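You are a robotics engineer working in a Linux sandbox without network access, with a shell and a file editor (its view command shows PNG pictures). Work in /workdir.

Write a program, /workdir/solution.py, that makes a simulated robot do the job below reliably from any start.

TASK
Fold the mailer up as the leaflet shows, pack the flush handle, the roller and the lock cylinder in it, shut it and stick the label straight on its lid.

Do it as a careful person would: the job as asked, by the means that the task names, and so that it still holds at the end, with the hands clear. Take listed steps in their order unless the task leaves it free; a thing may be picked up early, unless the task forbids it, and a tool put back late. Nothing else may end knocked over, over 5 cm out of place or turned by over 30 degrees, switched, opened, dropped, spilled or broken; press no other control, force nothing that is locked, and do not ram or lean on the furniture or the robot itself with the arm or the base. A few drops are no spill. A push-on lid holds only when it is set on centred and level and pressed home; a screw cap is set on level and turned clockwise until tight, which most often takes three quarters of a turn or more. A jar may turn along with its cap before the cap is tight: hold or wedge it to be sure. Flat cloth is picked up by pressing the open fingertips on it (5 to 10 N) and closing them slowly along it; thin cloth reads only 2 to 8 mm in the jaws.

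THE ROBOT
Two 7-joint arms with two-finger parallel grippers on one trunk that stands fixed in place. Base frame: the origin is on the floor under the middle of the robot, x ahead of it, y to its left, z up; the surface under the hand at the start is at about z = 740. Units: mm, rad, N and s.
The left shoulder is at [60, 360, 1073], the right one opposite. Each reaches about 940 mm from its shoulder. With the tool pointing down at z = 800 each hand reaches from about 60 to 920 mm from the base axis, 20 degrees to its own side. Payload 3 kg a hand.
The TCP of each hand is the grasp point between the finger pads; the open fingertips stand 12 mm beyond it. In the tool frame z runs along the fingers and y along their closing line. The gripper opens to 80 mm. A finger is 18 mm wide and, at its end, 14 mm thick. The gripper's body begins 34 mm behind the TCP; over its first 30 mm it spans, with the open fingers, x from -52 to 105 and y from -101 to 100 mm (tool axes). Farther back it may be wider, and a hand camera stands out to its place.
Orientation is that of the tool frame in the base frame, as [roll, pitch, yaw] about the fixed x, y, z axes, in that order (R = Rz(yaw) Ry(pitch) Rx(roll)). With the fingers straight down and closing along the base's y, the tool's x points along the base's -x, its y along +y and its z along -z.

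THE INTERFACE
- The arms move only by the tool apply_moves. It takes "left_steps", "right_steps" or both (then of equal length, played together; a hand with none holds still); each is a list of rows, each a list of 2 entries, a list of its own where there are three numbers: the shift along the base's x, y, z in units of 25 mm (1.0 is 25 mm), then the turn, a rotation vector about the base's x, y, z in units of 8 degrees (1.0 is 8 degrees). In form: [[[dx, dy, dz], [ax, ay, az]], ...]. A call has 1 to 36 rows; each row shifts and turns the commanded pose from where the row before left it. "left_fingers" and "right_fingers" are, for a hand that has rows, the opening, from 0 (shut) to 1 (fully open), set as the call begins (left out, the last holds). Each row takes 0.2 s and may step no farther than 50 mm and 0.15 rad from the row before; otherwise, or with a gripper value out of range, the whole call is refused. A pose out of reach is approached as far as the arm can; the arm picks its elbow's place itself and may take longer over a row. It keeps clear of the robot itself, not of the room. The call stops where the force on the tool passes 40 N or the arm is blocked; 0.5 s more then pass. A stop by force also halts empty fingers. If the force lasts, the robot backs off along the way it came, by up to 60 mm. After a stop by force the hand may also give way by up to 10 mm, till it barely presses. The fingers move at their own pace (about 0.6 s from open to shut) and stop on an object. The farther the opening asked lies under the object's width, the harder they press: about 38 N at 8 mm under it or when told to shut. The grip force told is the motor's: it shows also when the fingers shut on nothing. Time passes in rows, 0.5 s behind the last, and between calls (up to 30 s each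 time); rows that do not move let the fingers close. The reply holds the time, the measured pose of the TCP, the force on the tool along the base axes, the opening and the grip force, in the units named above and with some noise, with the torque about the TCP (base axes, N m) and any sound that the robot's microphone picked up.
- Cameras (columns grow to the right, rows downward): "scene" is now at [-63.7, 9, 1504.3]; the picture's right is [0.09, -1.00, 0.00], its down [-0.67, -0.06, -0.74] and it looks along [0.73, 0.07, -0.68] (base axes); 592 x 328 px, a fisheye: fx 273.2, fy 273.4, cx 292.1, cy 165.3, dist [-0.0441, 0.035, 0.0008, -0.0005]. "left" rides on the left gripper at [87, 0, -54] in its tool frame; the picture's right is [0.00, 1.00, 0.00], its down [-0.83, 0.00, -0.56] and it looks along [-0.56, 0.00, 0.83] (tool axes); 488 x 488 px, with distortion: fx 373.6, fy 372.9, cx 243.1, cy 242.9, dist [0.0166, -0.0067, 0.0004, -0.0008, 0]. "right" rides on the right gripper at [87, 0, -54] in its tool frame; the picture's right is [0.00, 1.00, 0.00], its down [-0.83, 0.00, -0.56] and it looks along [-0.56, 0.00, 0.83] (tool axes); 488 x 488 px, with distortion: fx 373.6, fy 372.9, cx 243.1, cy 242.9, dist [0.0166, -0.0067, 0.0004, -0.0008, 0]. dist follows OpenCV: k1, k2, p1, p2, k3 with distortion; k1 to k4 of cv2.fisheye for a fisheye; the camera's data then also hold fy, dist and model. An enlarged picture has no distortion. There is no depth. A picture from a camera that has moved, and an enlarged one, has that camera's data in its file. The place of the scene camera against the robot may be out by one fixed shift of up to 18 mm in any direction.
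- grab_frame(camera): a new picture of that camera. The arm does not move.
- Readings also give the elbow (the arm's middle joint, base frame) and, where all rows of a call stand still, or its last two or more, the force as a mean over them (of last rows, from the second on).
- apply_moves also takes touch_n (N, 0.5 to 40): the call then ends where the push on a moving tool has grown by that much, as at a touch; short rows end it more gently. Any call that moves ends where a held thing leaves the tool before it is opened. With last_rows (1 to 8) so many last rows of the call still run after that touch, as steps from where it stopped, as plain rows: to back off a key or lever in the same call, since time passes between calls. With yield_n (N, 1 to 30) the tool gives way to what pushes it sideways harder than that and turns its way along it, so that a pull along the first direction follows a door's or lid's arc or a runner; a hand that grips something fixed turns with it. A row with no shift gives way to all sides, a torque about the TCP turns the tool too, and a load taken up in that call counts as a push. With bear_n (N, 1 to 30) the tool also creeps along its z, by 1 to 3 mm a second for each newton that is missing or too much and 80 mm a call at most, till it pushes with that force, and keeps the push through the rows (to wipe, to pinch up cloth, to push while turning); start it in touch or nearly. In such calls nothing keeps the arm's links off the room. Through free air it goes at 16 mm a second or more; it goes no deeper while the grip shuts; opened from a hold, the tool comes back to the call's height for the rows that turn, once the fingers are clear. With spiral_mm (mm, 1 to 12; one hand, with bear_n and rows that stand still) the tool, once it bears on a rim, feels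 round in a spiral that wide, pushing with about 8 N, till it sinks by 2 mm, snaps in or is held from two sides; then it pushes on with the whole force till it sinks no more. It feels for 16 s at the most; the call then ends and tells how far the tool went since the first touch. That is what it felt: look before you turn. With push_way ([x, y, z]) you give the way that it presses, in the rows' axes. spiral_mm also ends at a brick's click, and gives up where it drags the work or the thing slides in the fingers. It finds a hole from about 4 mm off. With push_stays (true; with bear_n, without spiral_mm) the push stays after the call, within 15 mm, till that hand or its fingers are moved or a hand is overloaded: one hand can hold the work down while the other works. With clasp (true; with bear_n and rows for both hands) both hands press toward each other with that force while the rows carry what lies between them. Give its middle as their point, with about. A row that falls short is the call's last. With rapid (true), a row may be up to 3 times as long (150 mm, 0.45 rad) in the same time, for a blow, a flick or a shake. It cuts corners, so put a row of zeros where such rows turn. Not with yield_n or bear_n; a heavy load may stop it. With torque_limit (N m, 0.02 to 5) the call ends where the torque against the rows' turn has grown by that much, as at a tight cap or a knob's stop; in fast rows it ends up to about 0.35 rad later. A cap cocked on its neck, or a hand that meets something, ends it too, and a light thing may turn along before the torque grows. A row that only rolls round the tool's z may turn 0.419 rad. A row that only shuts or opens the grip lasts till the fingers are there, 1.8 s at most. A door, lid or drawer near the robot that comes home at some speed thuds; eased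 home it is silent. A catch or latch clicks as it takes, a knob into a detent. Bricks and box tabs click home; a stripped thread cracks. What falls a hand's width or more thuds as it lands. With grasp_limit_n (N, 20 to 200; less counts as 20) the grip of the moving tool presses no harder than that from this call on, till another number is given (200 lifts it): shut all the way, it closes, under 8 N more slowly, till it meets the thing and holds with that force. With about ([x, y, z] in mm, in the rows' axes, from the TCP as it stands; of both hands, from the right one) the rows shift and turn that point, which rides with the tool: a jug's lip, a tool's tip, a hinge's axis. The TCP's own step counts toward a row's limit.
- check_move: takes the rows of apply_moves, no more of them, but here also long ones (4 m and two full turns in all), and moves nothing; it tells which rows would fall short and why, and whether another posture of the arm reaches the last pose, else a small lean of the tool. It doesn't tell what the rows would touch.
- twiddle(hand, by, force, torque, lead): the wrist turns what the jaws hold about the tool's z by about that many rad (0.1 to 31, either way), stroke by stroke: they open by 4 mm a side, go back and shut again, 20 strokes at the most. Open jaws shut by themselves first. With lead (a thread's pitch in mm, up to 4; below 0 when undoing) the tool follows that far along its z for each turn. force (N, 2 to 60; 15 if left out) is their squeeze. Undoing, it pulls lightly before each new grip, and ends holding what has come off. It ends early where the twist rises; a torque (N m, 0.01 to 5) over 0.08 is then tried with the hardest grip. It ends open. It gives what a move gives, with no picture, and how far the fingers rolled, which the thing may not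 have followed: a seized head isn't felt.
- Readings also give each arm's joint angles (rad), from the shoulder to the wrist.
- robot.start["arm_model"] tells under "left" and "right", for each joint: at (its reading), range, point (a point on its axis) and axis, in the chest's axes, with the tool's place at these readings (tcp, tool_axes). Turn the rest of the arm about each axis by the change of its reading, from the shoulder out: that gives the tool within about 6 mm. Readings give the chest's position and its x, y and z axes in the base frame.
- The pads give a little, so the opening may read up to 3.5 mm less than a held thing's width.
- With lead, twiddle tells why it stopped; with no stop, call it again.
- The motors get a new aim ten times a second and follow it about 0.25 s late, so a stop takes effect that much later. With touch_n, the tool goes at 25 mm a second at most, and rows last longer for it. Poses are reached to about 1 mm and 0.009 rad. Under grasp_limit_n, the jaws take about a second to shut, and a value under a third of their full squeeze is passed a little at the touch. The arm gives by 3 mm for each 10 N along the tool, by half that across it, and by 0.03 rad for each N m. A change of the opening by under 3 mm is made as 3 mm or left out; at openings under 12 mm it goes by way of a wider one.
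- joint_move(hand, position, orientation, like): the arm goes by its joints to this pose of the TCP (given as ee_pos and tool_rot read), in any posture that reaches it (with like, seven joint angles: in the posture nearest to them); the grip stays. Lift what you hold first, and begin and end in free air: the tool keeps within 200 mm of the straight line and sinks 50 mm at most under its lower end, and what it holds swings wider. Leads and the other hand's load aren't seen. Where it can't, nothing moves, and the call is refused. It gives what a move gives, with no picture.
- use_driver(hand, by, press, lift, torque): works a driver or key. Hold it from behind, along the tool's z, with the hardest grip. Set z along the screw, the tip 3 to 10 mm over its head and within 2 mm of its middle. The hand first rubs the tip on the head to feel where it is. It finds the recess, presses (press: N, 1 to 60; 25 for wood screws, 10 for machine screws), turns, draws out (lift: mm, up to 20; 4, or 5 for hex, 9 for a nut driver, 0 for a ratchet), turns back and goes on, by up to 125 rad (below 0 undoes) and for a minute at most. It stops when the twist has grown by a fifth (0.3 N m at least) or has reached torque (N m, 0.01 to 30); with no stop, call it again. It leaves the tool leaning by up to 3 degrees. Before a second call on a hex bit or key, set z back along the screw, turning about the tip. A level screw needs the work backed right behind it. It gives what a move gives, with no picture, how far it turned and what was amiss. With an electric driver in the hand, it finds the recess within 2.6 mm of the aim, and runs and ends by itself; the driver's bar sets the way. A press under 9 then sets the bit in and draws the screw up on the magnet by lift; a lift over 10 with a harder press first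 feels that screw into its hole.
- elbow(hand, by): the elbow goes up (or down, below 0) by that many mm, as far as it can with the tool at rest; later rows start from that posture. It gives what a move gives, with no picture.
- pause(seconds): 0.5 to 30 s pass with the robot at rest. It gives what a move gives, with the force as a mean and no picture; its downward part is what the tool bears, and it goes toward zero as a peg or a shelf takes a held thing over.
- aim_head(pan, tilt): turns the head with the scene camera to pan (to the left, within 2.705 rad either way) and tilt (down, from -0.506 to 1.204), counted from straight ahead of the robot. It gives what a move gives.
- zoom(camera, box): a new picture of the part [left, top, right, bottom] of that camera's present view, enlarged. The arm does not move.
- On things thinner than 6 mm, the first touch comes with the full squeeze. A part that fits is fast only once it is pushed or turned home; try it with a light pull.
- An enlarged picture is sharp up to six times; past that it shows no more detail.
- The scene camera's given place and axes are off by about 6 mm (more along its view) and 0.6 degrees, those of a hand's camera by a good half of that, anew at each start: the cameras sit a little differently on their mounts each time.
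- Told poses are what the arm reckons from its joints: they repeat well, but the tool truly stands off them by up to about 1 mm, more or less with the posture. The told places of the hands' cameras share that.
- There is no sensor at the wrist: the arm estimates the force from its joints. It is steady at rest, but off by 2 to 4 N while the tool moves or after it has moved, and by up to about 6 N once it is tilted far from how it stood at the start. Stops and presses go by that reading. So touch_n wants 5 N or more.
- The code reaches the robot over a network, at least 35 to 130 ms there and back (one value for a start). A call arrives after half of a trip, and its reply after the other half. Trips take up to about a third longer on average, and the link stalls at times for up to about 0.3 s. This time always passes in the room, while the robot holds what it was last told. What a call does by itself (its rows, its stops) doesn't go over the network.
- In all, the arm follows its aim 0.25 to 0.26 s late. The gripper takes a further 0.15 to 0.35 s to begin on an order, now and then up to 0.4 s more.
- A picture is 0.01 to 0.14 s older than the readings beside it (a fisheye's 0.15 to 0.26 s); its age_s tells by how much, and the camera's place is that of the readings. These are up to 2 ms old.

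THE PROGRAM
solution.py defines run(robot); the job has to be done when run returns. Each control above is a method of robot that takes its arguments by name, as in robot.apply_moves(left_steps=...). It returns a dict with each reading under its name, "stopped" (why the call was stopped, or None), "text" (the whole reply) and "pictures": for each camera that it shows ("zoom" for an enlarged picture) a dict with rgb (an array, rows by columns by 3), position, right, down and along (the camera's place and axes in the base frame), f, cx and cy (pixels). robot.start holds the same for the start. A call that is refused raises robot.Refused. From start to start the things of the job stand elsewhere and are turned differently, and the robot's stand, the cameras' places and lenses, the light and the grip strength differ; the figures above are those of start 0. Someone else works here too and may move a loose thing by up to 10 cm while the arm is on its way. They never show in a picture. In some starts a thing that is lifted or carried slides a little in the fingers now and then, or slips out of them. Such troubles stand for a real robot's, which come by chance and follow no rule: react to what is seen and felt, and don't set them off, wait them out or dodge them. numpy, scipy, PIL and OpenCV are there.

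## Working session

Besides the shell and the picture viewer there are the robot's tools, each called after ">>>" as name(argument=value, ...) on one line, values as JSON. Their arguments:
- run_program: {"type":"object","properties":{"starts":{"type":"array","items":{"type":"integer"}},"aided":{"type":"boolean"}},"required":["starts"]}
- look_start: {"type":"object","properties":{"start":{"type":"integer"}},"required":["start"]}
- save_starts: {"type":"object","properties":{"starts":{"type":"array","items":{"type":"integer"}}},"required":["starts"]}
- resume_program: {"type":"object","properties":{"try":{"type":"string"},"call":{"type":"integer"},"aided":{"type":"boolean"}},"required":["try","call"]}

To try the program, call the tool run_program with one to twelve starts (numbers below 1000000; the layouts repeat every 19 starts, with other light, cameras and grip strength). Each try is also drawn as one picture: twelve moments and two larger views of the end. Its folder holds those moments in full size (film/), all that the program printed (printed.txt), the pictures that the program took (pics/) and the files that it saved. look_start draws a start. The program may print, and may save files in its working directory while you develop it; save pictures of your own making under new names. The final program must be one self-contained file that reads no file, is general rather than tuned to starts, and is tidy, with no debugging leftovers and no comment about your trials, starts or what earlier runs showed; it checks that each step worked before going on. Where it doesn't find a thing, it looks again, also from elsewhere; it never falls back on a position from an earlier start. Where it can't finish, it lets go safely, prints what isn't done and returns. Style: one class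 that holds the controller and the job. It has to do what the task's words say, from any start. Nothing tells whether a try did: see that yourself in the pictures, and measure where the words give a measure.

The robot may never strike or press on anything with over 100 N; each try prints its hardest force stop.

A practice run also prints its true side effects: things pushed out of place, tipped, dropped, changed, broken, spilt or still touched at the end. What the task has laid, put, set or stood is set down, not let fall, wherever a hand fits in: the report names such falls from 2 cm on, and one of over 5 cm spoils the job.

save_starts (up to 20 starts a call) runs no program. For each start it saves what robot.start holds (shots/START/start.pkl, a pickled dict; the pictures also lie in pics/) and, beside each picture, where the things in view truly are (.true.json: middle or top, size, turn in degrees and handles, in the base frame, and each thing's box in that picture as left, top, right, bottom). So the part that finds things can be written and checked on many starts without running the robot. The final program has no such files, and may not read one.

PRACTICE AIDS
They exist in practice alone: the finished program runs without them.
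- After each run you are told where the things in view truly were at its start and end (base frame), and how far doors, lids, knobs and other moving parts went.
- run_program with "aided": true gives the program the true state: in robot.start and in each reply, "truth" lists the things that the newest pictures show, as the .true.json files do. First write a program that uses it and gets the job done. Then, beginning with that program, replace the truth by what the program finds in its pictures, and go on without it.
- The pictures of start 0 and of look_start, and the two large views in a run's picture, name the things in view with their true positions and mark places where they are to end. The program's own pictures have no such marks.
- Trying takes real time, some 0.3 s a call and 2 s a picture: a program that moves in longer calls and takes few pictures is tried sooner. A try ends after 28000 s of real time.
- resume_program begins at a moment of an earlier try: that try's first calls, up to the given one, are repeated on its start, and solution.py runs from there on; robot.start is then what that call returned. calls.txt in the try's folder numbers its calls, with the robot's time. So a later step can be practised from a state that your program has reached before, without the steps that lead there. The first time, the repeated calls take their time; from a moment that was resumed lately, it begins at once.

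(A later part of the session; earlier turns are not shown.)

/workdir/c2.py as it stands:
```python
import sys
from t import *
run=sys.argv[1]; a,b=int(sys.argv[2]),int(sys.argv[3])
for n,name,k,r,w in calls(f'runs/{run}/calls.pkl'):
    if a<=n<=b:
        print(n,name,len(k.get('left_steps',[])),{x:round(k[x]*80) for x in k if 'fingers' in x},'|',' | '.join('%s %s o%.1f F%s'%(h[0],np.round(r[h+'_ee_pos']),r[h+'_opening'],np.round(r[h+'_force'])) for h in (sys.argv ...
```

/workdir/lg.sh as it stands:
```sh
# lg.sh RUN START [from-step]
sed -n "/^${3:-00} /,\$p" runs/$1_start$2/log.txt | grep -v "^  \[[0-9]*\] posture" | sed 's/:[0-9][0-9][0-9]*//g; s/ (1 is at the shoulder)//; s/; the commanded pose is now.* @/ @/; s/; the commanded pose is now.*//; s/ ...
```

```bash
cd /workdir && for s in 30 35 47; do echo "== $s"; sh lg.sh 093 $s 02 | grep -v "^  \[[0-9]*\] \(suit\|ease\|in_tray\|locate\)" | cut -c1-170; done
```

```text
== 30
02 creasing the right inner wall @89 t=128 cpu=11
  [108] look 0.91 moved[ 1.  -5.2 -0.1] err[-0.1 -0.1  0.4]  Rtop=9(-3) Rinner=92(+6)
03 creasing the left inner wall @108 t=174 cpu=11
  [128] look 0.89 moved[ 0.1  1.1 -0.4] err[-0.5 -1.1  0.5]  Rinner=83(+10)
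04 creasing the front wall @128 t=218 cpu=12
  [145] look 0.88 moved[ 1. -1.  0.] err[-1.   0.   0.2]  Ltop=6(-4) Linner=84(+12) Rinner=85(+8)
05 folding the right back ear @145 t=264 cpu=13
  [163] look 0.86 moved[ 0.  -2.  -0.2] err[ 0.2 -0.1  0.2]  Linner=84(+12) Rbe=87(+0) Rinner=85(+7)
06 folding the left back ear @163 t=303 cpu=14
  [182] look 0.90 moved[ 0.8  1.1 -0.2] err[ 0.1 -0.   0.1]  Linner=84(+12) Rinner=85(+7)
07 raising the front wall @182 t=345 cpu=14
  [196] look 0.89 moved[ 0.9  0.  -0.1] err[-1.4  0.   0.4]  Linner=84(+12) Rtop=6(-6) Rinner=85(+7)
08 standing the front wall upright @196 t=388 cpu=15
  [217] look 0.88 moved[ 0.4 -2.   0.6] err[-1.1  0.8 -0.6]  Linner=84(+11) Rfe=-1(-1) Rinner=74(+1)
09 folding the left front ear @217 t=444 cpu=16
  [237] look 0.91 moved[ 2.1 -1.8 -0.4] err[-1.4  0.3  0.2]  Linner=84(+10)
10 folding the right front ear @237 t=489 cpu=17
  [258] look 0.89 moved[ 1.4  1.7 -0.2] err[-0.6  0.2  0.3]  Linner=74(+2) Rfe=80(+1)
11 rolling up the right side @258 t=536 cpu=17
  [276] look 0.89 moved[ 0.6 -2.2 -0.3] err[-1.7  0.1  0.6]  front=83(-1) back=28(-2)
  [296] STOP stopped in row 4 (right hand): the held thing left the tool @ roll_side < fold_right_side
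        l p[-121.   15.   35.] e[-0.  -1.2  3.8] F[2. 1. 1.] o2.5 q[-0.8  1.1  1.2  2.4 -1.7  0.9  1.3] | r p[104.  -8.  31.] e[-0.7 -0.4 -4.7] F[0. 0. 2.] o11.8 q[-0.9  
  [299] STOP stopped in row 1 (right hand): the force on the tool passed its limit at 40 N (the reading @ roll_side < fold_right_side
        l p[-121.   16.   36.] e[ 0.1 -0.7  4.1] F[-0.  0.  1.] o2.5 q[-0.8  1.1  1.2  2.4 -1.7  0.9  1.3] | r p[105.  -8.  30.] e[ 0.4  0.4 -6.2] F[ 1. -1.  1.] o9.0 q[-
  [301] STOP stopped in row 2 (right hand): the force on the tool passed its limit at 40 N (the reading @ roll_side < fold_right_side
        l p[-121.   16.   36.] e[-0.2 -0.9  4.4] F[-1.  1.  1.] o2.5 q[-0.8  1.1  1.2  2.4 -1.7  0.9  1.3] | r p[104.  -7.  30.] e[ 0.1  0.7 -6.3] F[ 2. -1.  1.] o9.0 q[-
  [302] heard: click, click roll_side < fold_right_side
  [308] look 0.71 moved[-6.3  3.9 -4.6] err[-1.1 -0.7  0. ]  Router=90(+0) Rtop=80(+10)
12 rolling up the left side @308 t=632 cpu=18
  [337] STOP stopped in row 1 (left hand): the force on the tool passed its limit at 40 N (the readings @ roll_side < fold_left_side
        l p[-104.   -7.   30.] e[ 0.   0.9 -6. ] F[-1.  1. -0.] o9.0 q[-0.7  1.1  1.2  2.4 -1.5  1.   1.5] | r p[ 69. -59.  50.] e[ 0.8 -1.1  0.5] F[ 2.  0. -1.] o2.8 q[ 
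  [339] STOP stopped in row 1 (left hand): the force on the tool passed its limit at 40 N (the readings @ roll_side < fold_left_side
        l p[-104.   -7.   30.] e[ 0.2  1.1 -5.8] F[-1.  1.  0.] o9.0 q[-0.7  1.1  1.2  2.4 -1.5  1.   1.5] | r p[ 69. -59.  50.] e[ 0.9 -1.2  0.4] F[ 2. -0.  0.] o2.8 q[ 
  [341] STOP stopped in row 1 (left hand): the force on the tool passed its limit at 40 N (the readings @ roll_side < fold_left_side
        l p[-104.   -7.   30.] e[ 0.3  1.3 -6.1] F[-1.  1.  0.] o9.0 q[-0.7  1.1  1.2  2.4 -1.5  1.   1.5] | r p[ 69. -59.  50.] e[ 1.1 -1.1  0.5] F[-1.  0. -0.] o2.8 q[ 
  [343] STOP stopped in row 1 (left hand): the force on the tool passed its limit at 40 N (the readings @ roll_side < fold_left_side
        l p[-103.   -6.   30.] e[ 1.1  1.6 -5.9] F[-1.  0.  1.] o9.0 q[-0.7  1.1  1.2  2.4 -1.5  1.   1.5] | r p[ 70. -59.  50.] e[ 1.7 -1.2  0.5] F[ 3. -2.  1.] o2.8 q[ 
  [345] STOP stopped in row 1 (left hand): the force on the tool passed its limit at 40 N (the readings @ roll_side < fold_left_side
        l p[-104.   -6.   30.] e[ 0.6  2.4 -6.1] F[-0.  0.  1.] o9.0 q[-0.7  1.1  1.2  2.4 -1.5  1.   1.5] | r p[ 69. -58.  50.] e[ 1.2 -1.   0.4] F[-1.  2. -1.] o2.8 q[ 
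  [348] raised at roll_side < fold_left_side
Trouble in rolling up the left side: the left wall did not click home
  [353] look 0.83 moved[-0.9 -1.3 -1. ] err[-1.4 -0.5  0.1]  Ltop=37(+11) Linner=82(-10) Rtop=80(+10)
  [373] heard: click, click roll_side < fold_left_side
  [380] look 0.82 moved[-1.6  0.5 -0.1] err[-1.4 -1.1  0.2]  Ltop=88(+2) Rtop=80(+10) Rinner=100(-10)
13 folding the tuck @380 t=763 cpu=20
  [402] look 0.72 moved[-1.6  2.1 -0.2] err[-0.6 -2.2  0.4]  back=90(+0) lid=-54(+0) tuck=67(+3) Lbe=90(+0) Lfe=90(+0) Louter=90(+0) Linner=92(-2) Rtop=79(+10) Rinner=100
14 folding the left wing @402 t=811 cpu=21
  [419] look 0.80 moved[-1.4  2.2  0.6] err[-1.2 -1.2 -0.4]  Lwing=91(+1) Rtop=79(+10) Rinner=100(-11)
15 folding the right wing @419 t=854 cpu=22
  [435] look 0.73 moved[-0.8  1.2  0.4] err[-1.2  0.2 -0.2]  Rtop=79(+10) Rinner=100(-11) Rwing=89(+0)
16 packing the flush handle @435 t=895 cpu=23
  [456] look 0.81 moved[ 1.2 -1.2  0.2] err[-1.4 -0.2 -0.1]  Rtop=79(+10) Rinner=100(-11)
17 packing the roller @456 t=927 cpu=24
  [477] look 0.74 moved[ 1.4 -1.8  0.1] err[-1.5  0.5 -0.2]  Rtop=79(+10) Rinner=100(-11)
18 packing the lock cylinder @477 t=958 cpu=24
  [499] look 0.73 moved[ 1.5 -0.5  0.2] err[-1.6  0.2 -0.2]  Rtop=79(+10) Rinner=100(-11)
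19 raising the lid @499 t=1001 cpu=26
  [520] look 0.77 moved[-0.4 -0.2  0.2] err[-1.  -1.7 -0. ]  lid=-13(+2) tuck=54(+3) Rtop=79(+11) Rinner=100(-11)
20 shutting the lid @520 t=1052 cpu=27
  [537] look 0.80 moved[0.  1.7 0. ] err[-1.1 -2.6 -0.3]  lid=92(-3) tuck=88(+2) Rfe=90(+0) Rtop=79(+11) Rinner=100(-11)
21 sticking the label on @537 t=1099 cpu=28
  [538] label 60.5 None (array([501.2,  35.6,  75. ]), -71.0, 0, 'rel 23') 
  [539] label 75.0 [ 413.1 -524.6  289. ] ([414.0, -530.0, 815.0], -71.0, 0, 'rel 23') mine 23.2
  [551] look 0.71 moved[1.1 2.6 0.3] err[-1.3 -2.4 -0.2]  
  hold (20, 1)
  [562] label 60.5 [403.3 -51.2 265.1] (array([23.2, -8. , 60. ]), -95.0, 2, 'rel 1') mine -0.7
  [563] look 0.73 moved[ 1.3  1.4 -1.8] err[-1.8 -2.2  0.4]  Rtop=79(+11) Rinner=100(-11)
22 pressing the label down @563 t=1148 cpu=31
  [564] label 60.5 [403.4 -51.2 265.1] (array([22.6, -7. , 60. ]), -95.0, 2, 'rel 1') mine 0.7
  [571] look 0.72 moved[ 1.8  2.2 -0.4] err[-1.7 -2.3  0.4]  Rtop=79(+11) Rinner=100(-11)
end @571 t=1167
== 35
02 creasing the right inner wall @87 t=125 cpu=13
  [106] look 0.93 moved[ 1.  -4.5 -0.2] err[-0.7 -1.   0.4]  Rtop=-2(+8) Rinner=15(-11)
Trouble in creasing the right inner wall: not folded far enough: right inner
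  [108] look 0.94 moved[ 0.7  1.  -0.4] err[-0.8 -0.9  0.4]  Rtop=-2(+8) Rinner=15(-10)
  [127] look 0.90 moved[ 0.8 -5.1 -0.4] err[-0.7 -0.4  0.4]  Rtop=9(-3) Rinner=92(+4)
03 creasing the left inner wall @127 t=219 cpu=14
  [140] STOP stopped in row 2 (left hand): the force on the tool passed its limit at 41 N (the readings @ raise_flap
        l p[-199.    1.   68.] e[ 0.2  1.3 10.2] F[-1. -1. -0.] o20.0 q[ 1.9  0.4 -1.1  2.7  1.   0.4 -0.1] | r p[177.   1.  26.] e[ 3.6 -1.  -0.2] F[-1.  0.  0.] o2.4 q[
  [140] raised at raise_flap
Trouble in creasing the left inner wall: stopped in row 2 (left hand): the force on the tool passed its limit at 41 N (the readings are from after the stop)
  [145] look 0.81 moved[ 0.7 -1.6 -0.4] err[-0.5 -0.9  0.1]  Rinner=83(+13)
  [161] look 0.80 moved[ 0.5  0.9 -0.1] err[-0.8 -0.4  0.4]  Rinner=83(+16)
04 creasing the front wall @161 t=286 cpu=16
  [178] look 0.68 moved[-1.  0.  0.] err[-0.5 -0.7  0.1]  Ltop=6(-4) Linner=84(+11) Rinner=84(+14)
05 folding the right back ear @178 t=329 cpu=17
  [196] look 0.72 moved[ 0.5 -2.3 -0.1] err[-0.5 -0.9 -0.1]  Linner=84(+11) Rbe=87(+1) Rinner=84(+14)
06 folding the left back ear @196 t=368 cpu=17
  [215] look 0.71 moved[0.5 0.9 0.1] err[ 0.1 -0.9 -0. ]  Linner=84(+9) Rinner=84(+13)
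07 raising the front wall @215 t=409 cpu=18
  [229] look 0.75 moved[0.9 1.9 0. ] err[ 0.  -1.6  0.5]  Ltop=6(-6) Linner=84(+8) Rinner=84(+13)
08 standing the front wall upright @229 t=454 cpu=18
  [250] look 0.88 moved[ 1.  -1.4 -0.5] err[-0.7 -0.9  0.5]  Ltop=6(-6) Linner=84(+8) Rfe=-1(-1) Rinner=74(-1)
09 folding the left front ear @250 t=510 cpu=20
  [271] look 0.87 moved[-0.3 -1.1  0.5] err[-0.6 -0.7 -0.3]  Ltop=6(-7) Linner=84(+8)
10 folding the right front ear @271 t=560 cpu=21
  [293] look 0.87 moved[1.6 1.7 0.3] err[-0.8 -1.1 -0.2]  Linner=74(+2) Rfe=80(+1)
11 rolling up the right side @293 t=614 cpu=22
  [311] look 0.88 moved[ 0.8 -0.9  0.2] err[-1.2 -1.1 -0. ]  front=83(+0) back=28(-1)
  [328] STOP stopped in row 3 (right hand): the held thing left the tool @ roll_side < fold_right_side
        l p[-120.   16.   35.] e[ 0.7 -1.   3.4] F[-0. -1.  0.] o2.7 q[-0.7  1.   1.2  2.5 -1.7  0.8  1.4] | r p[100.  -7.  40.] e[ 5.   0.8 -3.2] F[-2. -1.  1.] o23.0 q[
  [330] STOP stopped in row 3 (right hand): the held thing left the tool @ roll_side < fold_right_side
        l p[-120.   16.   35.] e[ 0.5 -0.5  3.2] F[-0. -0.  2.] o2.7 q[-0.7  1.   1.2  2.5 -1.7  0.8  1.4] | r p[103.  -7.  38.] e[ 4.   0.7 -0.9] F[-2. -1.  0.] o16.7 q[
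  [334] STOP stopped in row 1 (right hand): the force on the tool passed its limit at 40 N (the reading @ roll_side < fold_right_side
        l p[-120.   16.   35.] e[ 0.9 -0.7  3.6] F[-0. -1.  1.] o2.7 q[-0.7  1.   1.2  2.5 -1.7  0.8  1.4] | r p[106.  -7.  30.] e[ 1.8  0.9 -5.5] F[-1. -1.  0.] o8.6 q[-
  [336] STOP stopped in row 1 (right hand): the force on the tool passed its limit at 40 N (the reading @ roll_side < fold_right_side
        l p[-120.   15.   36.] e[ 0.7 -1.2  4. ] F[-1. -1.  1.] o2.7 q[-0.7  1.   1.2  2.5 -1.7  0.8  1.4] | r p[106.  -7.  29.] e[ 1.9  1.2 -6.7] F[-0. -1.  0.] o8.9 q[-
  [338] STOP stopped in row 1 (right hand): the force on the tool passed its limit at 40 N (the reading @ roll_side < fold_right_side
        l p[-120.   15.   36.] e[ 0.5 -1.6  4.2] F[-0. -1.  2.] o2.7 q[-0.7  1.   1.2  2.5 -1.7  0.8  1.4] | r p[106.  -7.  30.] e[ 1.8  1.4 -6.5] F[-1. -0.  1.] o8.9 q[-
  [339] heard: click, click roll_side < fold_right_side
  [345] look 0.72 moved[-6.8  3.1 -4. ] err[-0.9 -0.2 -0.4]  Router=90(+0) Rtop=81(+9)
12 rolling up the left side @345 t=716 cpu=23
  [370] STOP stopped in row 3 (left hand): the held thing left the tool @ roll_side < fold_left_side
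        l p[-102.   -8.   38.] e[-3.1 -0.4 -1. ] F[-4. -1.  1.] o12.7 q[-0.7  1.2  1.2  2.5 -1.5  1.1  1.6] | r p[ 69. -58.  50.] e[ 1.4 -0.7  0.4] F[ 2. -1.  2.] o2.7 q[
  [373] STOP stopped in row 3 (left hand): the held thing left the tool @ roll_side < fold_left_side
        l p[-105.   -8.   35.] e[-1.1 -0.3 -0.9] F[-1. -1.  1.] o12.4 q[-0.7  1.2  1.2  2.5 -1.6  1.   1.6] | r p[ 67. -57.  50.] e[-1.   0.1  0.5] F[-0.  0.  1.] o2.7 q[
  [375] STOP stopped in row 5 (left hand): the force on the tool passed its limit at 40 N (the readings @ roll_side < fold_left_side
        l p[-105.   -7.   30.] e[-0.4  0.8 -5.5] F[-5. -1.  8.] o10.0 q[-0.7  1.2  1.2  2.5 -1.6  1.   1.6] | r p[ 69. -58.  50.] e[ 0.6 -0.   0.4] F[4. 0. 2.] o2.7 q[ 1.
  [377] heard: click, click roll_side < fold_left_side
  [384] look 0.84 moved[-1.1  1.2  0.4] err[-0.2 -0.6 -0.4]  Ltop=88(+2) Rtop=80(+9) Rinner=99(-9)
13 folding the tuck @384 t=789 cpu=23
  [406] look 0.88 moved[-2.8  0.6  0.4] err[-0.1 -0.4 -0.3]  back=89(+0) lid=-53(+0) tuck=67(+1) Lbe=90(+0) Lfe=90(+0) Louter=90(+0) Linner=92(-2) Rtop=80(+9) Rinner=99(-
14 folding the left wing @406 t=835 cpu=25
  [422] look 0.83 moved[-1.9  0.4  0.3] err[-0.1 -0.3 -0.3]  Lwing=90(+2) Rtop=80(+9) Rinner=99(-10)
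15 folding the right wing @422 t=878 cpu=26
  [438] look 0.83 moved[-0.9  0.3  0.3] err[-0.7 -0.5 -0.1]  Rtop=80(+9) Rinner=99(-10) Rwing=89(+1)
16 packing the flush handle @438 t=919 cpu=27
  [459] look 0.83 moved[0.7 0.5 0.1] err[-0.6 -0.8 -0.1]  Rtop=80(+9) Rinner=99(-10)
17 packing the roller @459 t=949 cpu=28
  [480] look 0.85 moved[ 1.6 -1.2  0.1] err[-0.9 -0.9  0.1]  Rtop=80(+9) Rinner=99(-10)
18 packing the lock cylinder @480 t=977 cpu=29
  [501] look 0.87 moved[ 0.9  0.9 -0.1] err[-1.  -0.4  0.1]  Rtop=80(+9) Rinner=99(-10)
19 raising the lid @501 t=1008 cpu=29
  [522] look 0.79 moved[-0.   0.4 -0.1] err[-0.7 -1.7  0.5]  lid=-13(+3) tuck=54(+0) Rtop=80(+10) Rinner=99(-10)
20 shutting the lid @522 t=1054 cpu=31
  [539] look 0.82 moved[-0.3  1.7 -0.5] err[-1.6 -1.7  0.2]  lid=92(-4) tuck=88(+2) Rtop=80(+10) Rinner=99(-10)
21 sticking the label on @539 t=1100 cpu=32
  [540] label 60.5 None (array([470.5,  47.4,  75. ]), -73.0, 0, 'rel 20') 
  [541] label 75.0 [ 405.  -498.1  287. ] ([405.0, -501.0, 815.0], -73.0, 0, 'rel 20') mine 19.8
  [553] look 0.68 moved[ 1.6  1.7 -0.2] err[-0.8  0.7  0.1]  
  hold (0, -1)
  [564] label 60.5 [372.  -47.3 265.4] (array([21. , -6.2, 60. ]), -95.0, 2, 'rel -1') mine -1.7
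  [565] look 0.68 moved[-2.2 -1.7 -1.1] err[-0.4  0.7 -0.4]  Rtop=80(+10) Rinner=99(-10)
22 pressing the label down @565 t=1154 cpu=35
  [566] label 60.5 [372.  -47.1 265.5] (array([20. , -3.1, 60. ]), -95.0, 2, 'rel -1') mine -0.1
  [574] look 0.72 moved[ 0.4 -0.7  0.4] err[-0.3  0.7 -0.4]  Rtop=80(+10) Rinner=100(-10)
end @574 t=1181
== 47
02 creasing the right inner wall @90 t=140 cpu=11
  [97] STOP stopped in row 3 (right hand): the force on the tool passed its limit at 40 N (the reading @ raise_flap
        l p[-259.    1.   13.] e[2.1 1.  0. ] F[ 0.  0. -0.] o20.0 q[-0.5  0.8  0.9  2.3 -1.2  0.6  1.2] | r p[259.  -0.  13.] e[-2.3 -0.1 -0.6] F[-0.  1. -1.] o20.0 q[-0
  [97] raised at raise_flap
Trouble in creasing the right inner wall: stopped in row 3 (right hand): the force on the tool passed its limit at 40 N (the readings are from after the stop)
  [102] look 0.95 moved[-0.2 -0.   0.1] err[ 0.2 -0.2 -0.1]  Rinner=0(+1)
  [120] look 0.93 moved[ 0.8 -3.8  0.1] err[-0.8 -0.5  0.4]  Rtop=-1(+7) Rinner=12(-8)
Trouble in creasing the right inner wall: not folded far enough: right inner
  [122] look 0.93 moved[ 0.8  0.5 -0.4] err[-0.3 -0.1  0.4]  Rtop=-1(+7) Rinner=12(-8)
  [140] look 0.94 moved[-1.7 -4.9  0.6] err[ 0.2 -0.  -0.4]  Rtop=10(-3) Rinner=92(+5)
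03 creasing the left inner wall @140 t=246 cpu=13
  [159] look 0.89 moved[ 0.8  0.  -0.6] err[ 0.1 -0.6  0.4]  Rinner=83(+10)
04 creasing the front wall @159 t=292 cpu=13
  [176] look 0.83 moved[ 0. -1.  0.] err[ 0.4 -0.7 -0.1]  Ltop=6(-3) Linner=84(+9) Rtop=7(-6) Rinner=83(+8)
05 folding the right back ear @176 t=338 cpu=14
  [194] look 0.85 moved[-0.4 -2.3  0.1] err[ 0.7 -0.3 -0.1]  Linner=84(+8) Rbe=86(+0) Rtop=7(-7) Rinner=83(+7)
06 folding the left back ear @194 t=378 cpu=15
  [213] look 0.90 moved[-0.7 -0.7  0.1] err[ 1.3 -0.5 -0.2]  Linner=84(+7) Rinner=83(+8)
07 raising the front wall @213 t=421 cpu=15
  [227] look 0.91 moved[0.7 0.5 0.2] err[ 0.4 -1.  -0.2]  Linner=84(+7) Rtop=7(-6) Rinner=83(+7)
08 standing the front wall upright @227 t=466 cpu=16
  [247] look 0.87 moved[ 0.6 -3.   0.2] err[-0.1 -1.2 -0.4]  Linner=84(+7) Rfe=-1(-1) Rinner=74(+2)
09 folding the left front ear @247 t=519 cpu=17
  [267] look 0.89 moved[ 1.1 -3.8 -0.6] err[-0.1 -0.6  0.3]  Linner=84(+7)
10 folding the right front ear @267 t=567 cpu=17
  [289] look 0.90 moved[ 0.1  2.6 -0.3] err[-0.1 -1.5  0. ]  Linner=74(+2) Rfe=80(+1)
11 rolling up the right side @289 t=621 cpu=18
  [307] look 0.86 moved[ 0.1 -2.5 -0. ] err[-0.2 -0.6  0.1]  front=83(-1) back=27(-1)
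  [325] STOP stopped in row 3 (right hand): the held thing left the tool @ roll_side < fold_right_side
        l p[-119.   15.   36.] e[ 1.9 -1.5  4.4] F[ 2. -1. -0.] o2.6 q[-0.6  1.   1.1  2.3 -1.6  0.8  1.3] | r p[103.  -8.  38.] e[ 4.   0.4 -1.1] F[-2.  4.  0.] o17.6 q[
  [327] STOP stopped in row 3 (right hand): the held thing left the tool @ roll_side < fold_right_side
        l p[-119.   16.   36.] e[ 1.8 -0.3  4.1] F[ 1. -0.  1.] o2.6 q[-0.6  1.   1.1  2.3 -1.6  0.8  1.3] | r p[104.  -8.  36.] e[ 2.5  0.1 -0.8] F[-1.  2.  1.] o12.4 q[
  [330] STOP stopped in row 1 (right hand): the force on the tool passed its limit at 40 N (the reading @ roll_side < fold_right_side
        l p[-120.   16.   36.] e[ 1.1 -0.2  4.2] F[0. 0. 0.] o2.6 q[-0.6  1.   1.1  2.3 -1.6  0.8  1.3] | r p[104.  -7.  30.] e[-0.   0.8 -6.1] F[0. 1. 1.] o9.0 q[-1.   1
  [332] STOP stopped in row 1 (right hand): the force on the tool passed its limit at 40 N (the reading @ roll_side < fold_right_side
        l p[-120.   16.   36.] e[ 1.4 -0.3  4.4] F[ 2. -0. -0.] o2.6 q[-0.6  1.   1.1  2.3 -1.6  0.8  1.3] | r p[105.  -7.  30.] e[ 0.3  1.3 -6. ] F[-1.  1.  2.] o9.0 q[-
  [334] STOP stopped in row 1 (right hand): the force on the tool passed its limit at 40 N (the reading @ roll_side < fold_right_side
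        l p[-120.   16.   36.] e[ 1.4 -0.7  4.9] F[-0.  0. -0.] o2.6 q[-0.6  1.   1.1  2.3 -1.6  0.8  1.3] | r p[105.  -7.  30.] e[ 0.5  1.  -6.2] F[-2.  1.  1.] o9.0 q[-
  [335] heard: click, click roll_side < fold_right_side
  [341] look 0.66 moved[-0.8  0.6 -2.1] err[-0.1 -0.5 -0.1]  Rbe=90(+0) Router=90(+0) Rtop=86(+4) Rinner=93(-4)
12 rolling up the left side @341 t=729 cpu=19
  [366] STOP stopped in row 3 (left hand): the held thing left the tool @ roll_side < fold_left_side
        l p[-101.   -8.   38.] e[-2.4 -0.4 -1.1] F[0. 0. 0.] o17.2 q[-0.6  1.2  1.2  2.3 -1.5  1.   1.5] | r p[ 68. -58.  51.] e[-0.1 -0.4  0.6] F[-2.  2. -3.] o2.8 q[ 1.
  [372] STOP stopped in row 1 (left hand): the force on the tool passed its limit at 40 N (the readings @ roll_side < fold_left_side
        l p[-105.   -7.   30.] e[-0.2  0.6 -6. ] F[-1. -1.  1.] o8.8 q[-0.6  1.2  1.2  2.3 -1.5  1.   1.6] | r p[ 69. -58.  51.] e[ 0.7 -0.7  0.6] F[-1.  2. -2.] o2.8 q[ 
  [374] STOP stopped in row 1 (left hand): the force on the tool passed its limit at 40 N (the readings @ roll_side < fold_left_side
        l p[-105.   -7.   30.] e[-0.4  0.6 -6.1] F[-1. -1.  1.] o9.0 q[-0.6  1.1  1.2  2.3 -1.5  1.   1.6] | r p[ 69. -58.  51.] e[ 0.6 -0.6  0.6] F[-1.  1.  2.] o2.8 q[ 
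  [375] heard: click, click roll_side < fold_left_side
  [382] look 0.79 moved[-0.9  0.5  0.1] err[ 0.3 -1.3 -0.6]  Rfe=90(+0)
13 folding the tuck @382 t=809 cpu=20
  [404] look 0.76 moved[-0.3  1.3 -0.4] err[ 0.  -1.9  0.2]  back=90(+0) lid=-54(+1) tuck=67(-1) Lbe=90(+0) Lfe=90(+0) Louter=90(+0) Ltop=87(+2) Linner=92(-2)
14 folding the left wing @404 t=859 cpu=21
  [421] look 0.83 moved[-1.   1.9 -0.2] err[ 0.2 -1.7  0.1]  
15 folding the right wing @421 t=905 cpu=22
  [436] look 0.81 moved[-0.2  2.7 -0.1] err[-0.4 -1.9  0.3]  Rwing=88(+1)
16 packing the flush handle @436 t=943 cpu=23
  [458] look 0.86 moved[ 0.4  1.9 -0.3] err[-0.4 -1.6  0.1]  
17 packing the roller @458 t=980 cpu=24
  [458] aside roller [290.2 162.7  31.4] [268.  40.  90.] 35
  [493] look 0.84 moved[ 1.4 -0.4 -0.1] err[-0.2 -1.6  0.2]  
18 packing the lock cylinder @493 t=1034 cpu=27
  [514] look 0.84 moved[ 0.2  1.6 -0.2] err[-0.  -1.8  0.3]  
19 raising the lid @514 t=1066 cpu=28
  [534] look 0.75 moved[-1.   0.8 -0.3] err[ 0.3 -1.8 -0. ]  lid=-14(+2) tuck=54(+2) Lwing=90(+0)
20 shutting the lid @534 t=1108 cpu=29
  [552] look 0.77 moved[0.7 1.8 0. ] err[-0.4 -2.7  0.1]  lid=92(-2) tuck=88(+2)
21 sticking the label on @552 t=1163 cpu=30
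  [553] label 60.5 None (array([463.8,   8.3,  75. ]), -117.0, 0, 'rel -23') 
  [554] label 75.0 [ 398.9 -529.6  242.4] ([400.0, -534.0, 815.0], -117.0, 0, 'rel -23') mine -23.7
  [566] look 0.68 moved[ 0.4  2.7 -0.1] err[-0.1 -2.1 -0.1]  
  hold (45, -1)
  [575] label 60.5 [407.7 -97.  262.1] (array([ 26.9, -13. ,  60. ]), -98.0, 2, 'rel 0') mine -3.7
  [576] look 0.70 moved[-9.9  1.1 -3.9] err[-0.6 -2.6  0. ]  
22 pressing the label down @576 t=1216 cpu=34
  [577] label 60.5 [407.7 -97.2 262.2] (array([24.7, -1. , 60. ]), -98.0, 2, 'rel 0') mine 0.2
  [585] look 0.74 moved[ 0.6  2.6 -0. ] err[-0.5 -0.9 -0.1]  
end @585 t=1242
```

```bash
cd /workdir; cat build.py; python3 c2.py 093_start27 318 342 right; for r in runs/093_* runs/091_*; do echo $r $(grep -n "roll_side" $r/log.txt | grep -v raised | sed 's/.*passed its limit.*fold_\(.\).*/F\1/; s/.*left the tool.*fold_\(.\).*/s\1/; s/.*heard: \(.*\) roll_side.*fold_\(.\).*/[\1]\2/' | cut -c1-20 | tr '\n' ' '); done
```

```text
import sys,glob,base64,zlib,pickle
# build.py [run ckname] | build.py final
core=''.join(open(f).read() for f in sorted(glob.glob('/workdir/src/[a-g]_*.py')))
if sys.argv[1:]==['final']: s=core
else:
    ck=''
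    if len(sys.argv)>2:
        f=glob.glob('/workdir/runs/%s/ck_%s.pkl'%(sys.argv[1],sys.argv[2]))[0]
        ck=base64.b64encode(zlib.compress(open(f,'rb').read())).decode(); print(f,'call',pickle.load(open(f,'rb'))['n'])
    s=core+open('/workdir/src/z_dev.py').read()+'\nVERBOSE = False\n'+open('/workdir/exp.py').read()+'\nCHECKPOINT = %r\n'%ck
compile(s,'solution.py','exec'); open('/workdir/solution.py','w').write(s)
318 apply_moves 6 {} | r [ 454. -192.  785.] o79.9 F[ 1. -0.  0.]  roll_side:1609 < fold_right_side:1640
319 apply_moves 14 {} | r [ 452. -120.  827.] o79.9 F[ 2. -2. -1.]  roll_side:1610 < fold_right_side:1640
320 apply_moves 6 {'right_fingers': 44} | r [ 453. -135.  816.] o44.1 F[ 0. -1.  0.]  roll_side:1611 < fold_right_side:1640
321 apply_moves 10 {} | r [ 453. -123.  799.] o44.2 F[-2. -0.  1.]  roll_side:1612 < fold_right_side:1640
322 apply_moves 3 {'right_fingers': 37} | r [ 452. -126.  791.] o37.2 F[0. 1. 3.]  roll_side:1616 < fold_right_side:1640
323 apply_moves 3 {'right_fingers': 30} | r [ 453. -129.  784.] o30.4 F[1. 2. 4.]  roll_side:1616 < fold_right_side:1640
324 apply_moves 3 {'right_fingers': 23} | r [ 453. -132.  780.] o23.0 F[3. 3. 3.]  roll_side:1616 < fold_right_side:1640
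325 apply_moves 3 {'right_fingers': 17} | r [ 453. -135.  778.] o17.2 F[0. 0. 2.] stopped in row 3 (right hand): the held thing left roll_side:1616 < fold_right_side:1640
326 apply_moves 1 {} | r [ 453. -135.  778.] o17.1 F[1. 1. 3.]  roll_side:1616 < fold_right_side:1640
327 apply_moves 3 {'right_fingers': 12} | r [ 454. -138.  776.] o12.9 F[2. 2. 2.]  roll_side:1616 < fold_right_side:1640
328 apply_moves 0 {'right_fingers': 12} | r [ 454. -138.  771.] o12.2 F[ 1. -0. 19.]  roll_side:1619 < fold_right_side:1640
329 apply_moves 0 {'right_fingers': 0} | r [ 454. -140.  771.] o8.8 F[-2. -2. 17.]  roll_side:1619 < fold_right_side:1640
330 apply_moves 0 {'right_fingers': 10} | r [ 454. -139.  770.] o10.6 F[-0. -2. 24.]  roll_side:1619 < fold_right_side:1640
331 apply_moves 0 {'right_fingers': 0} | r [ 456. -140.  770.] o9.0 F[3. 3. 4.] stopped in row 1 (right hand): the force on the to roll_side:1619 < fold_right_side:1640
332 apply_moves 0 {'right_fingers': 13} | r [ 455. -138.  770.] o13.4 F[-1. -1. 28.]  roll_side:1619 < fold_right_side:1640
333 apply_moves 0 {'right_fingers': 0} | r [ 456. -140.  770.] o9.0 F[ 1. -0.  2.] stopped in row 1 (right hand): the force on the to roll_side:1619 < fold_right_side:1640
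334 apply_moves 0 {'right_fingers': 10} | r [ 456. -138.  770.] o11.5 F[-2. -3. 26.]  roll_side:1619 < fold_right_side:1640
335 apply_moves 0 {'right_fingers': 0} | r [ 456. -139.  770.] o9.9 F[-0. -5. 32.]  roll_side:1619 < fold_right_side:1640
336 apply_moves 0 {'right_fingers': 13} | r [ 456. -139.  770.] o10.6 F[-1. -1.  4.] stopped in row 2 (right hand): the force on the to roll_side:1619 < fold_right_side:1640
337 apply_moves 0 {'right_fingers': 0} | r [ 457. -139.  770.] o8.8 F[-3. -3. 20.]  roll_side:1619 < fold_right_side:1640
338 apply_moves 0 {'right_fingers': 10} | r [ 456. -139.  770.] o10.4 F[-3. -0. 26.]  roll_side:1619 < fold_right_side:1640
339 apply_moves 0 {'right_fingers': 0} | r [ 457. -140.  770.] o9.0 F[0. 0. 1.] stopped in row 1 (right hand): the force on the to roll_side:1619 < fold_right_side:1640
340 apply_moves 0 {'right_fingers': 13} | r [ 457. -138.  770.] o13.0 F[-2. -2. 28.]  roll_side:1619 < fold_right_side:1640
341 apply_moves 3 {'right_fingers': 24} | r [ 457. -139.  770.] o24.1 F[-1.  1.  9.]  roll_side:1625 < fold_right_side:1640
342 apply_moves 4 {} | r [ 457. -139.  832.] o23.9 F[-0. -0.  0.]  roll_side:1626 < fold_right_side:1640
runs/093_start25 sr sr Fr Fr Fr Fr [click, click]r Fl Fl [click, click]l
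runs/093_start27 sr Fr Fr Fr Fr
runs/093_start30 sr Fr Fr [click, click]r Fl Fl Fl Fl Fl [click, click]l
runs/093_start33 86: [287] ease righ [click, click]r [click, click]l
runs/093_start35 95: [321] ease righ sr sr Fr Fr Fr [click, click]r sl sl Fl [click, click]l
runs/093_start36 sr Fr [click, click]r Fl [click, click]l
runs/093_start37 sr sr sr Fr Fr Fr [click, click]r sl [click, click]l
runs/093_start38 sr [click, click]r sl Fl [click, click]l
runs/093_start41
runs/093_start42 sr sr [click, click]r [click, click]l
runs/093_start47 sr sr Fr Fr Fr [click, click]r sl Fl Fl [click, click]l
runs/093_start50 [click, click]r [click, click]l
runs/091_start19 sr sr sr Fr [click, click]r sl Fl [click, click]l
runs/091_start20 sr [click, click]r [click, click]l
runs/091_start21 [click, click]r [click, click]l
runs/091_start22 [click, click]r [click, click]l
runs/091_start23 sr [click, click]r sl [click, click]l
runs/091_start24 sr [click, click]r sl Fl Fl Fl [click, click]l
runs/091_start26 sr Fr Fr [click, click]r Fl [click, click]l
runs/091_start28 sr sr Fr [click, click]r [click, click]l
runs/091_start29
runs/091_start31 sr sr sr Fr Fr [click, click]r sl sl Fl Fl Fl [click, click]l
runs/091_start32 sr sr Fr Fr [click, click]r sl Fl [click, click]l
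runs/091_start34 sr sr sr [click, click]r sl sl Fl Fl [click, click]l
```

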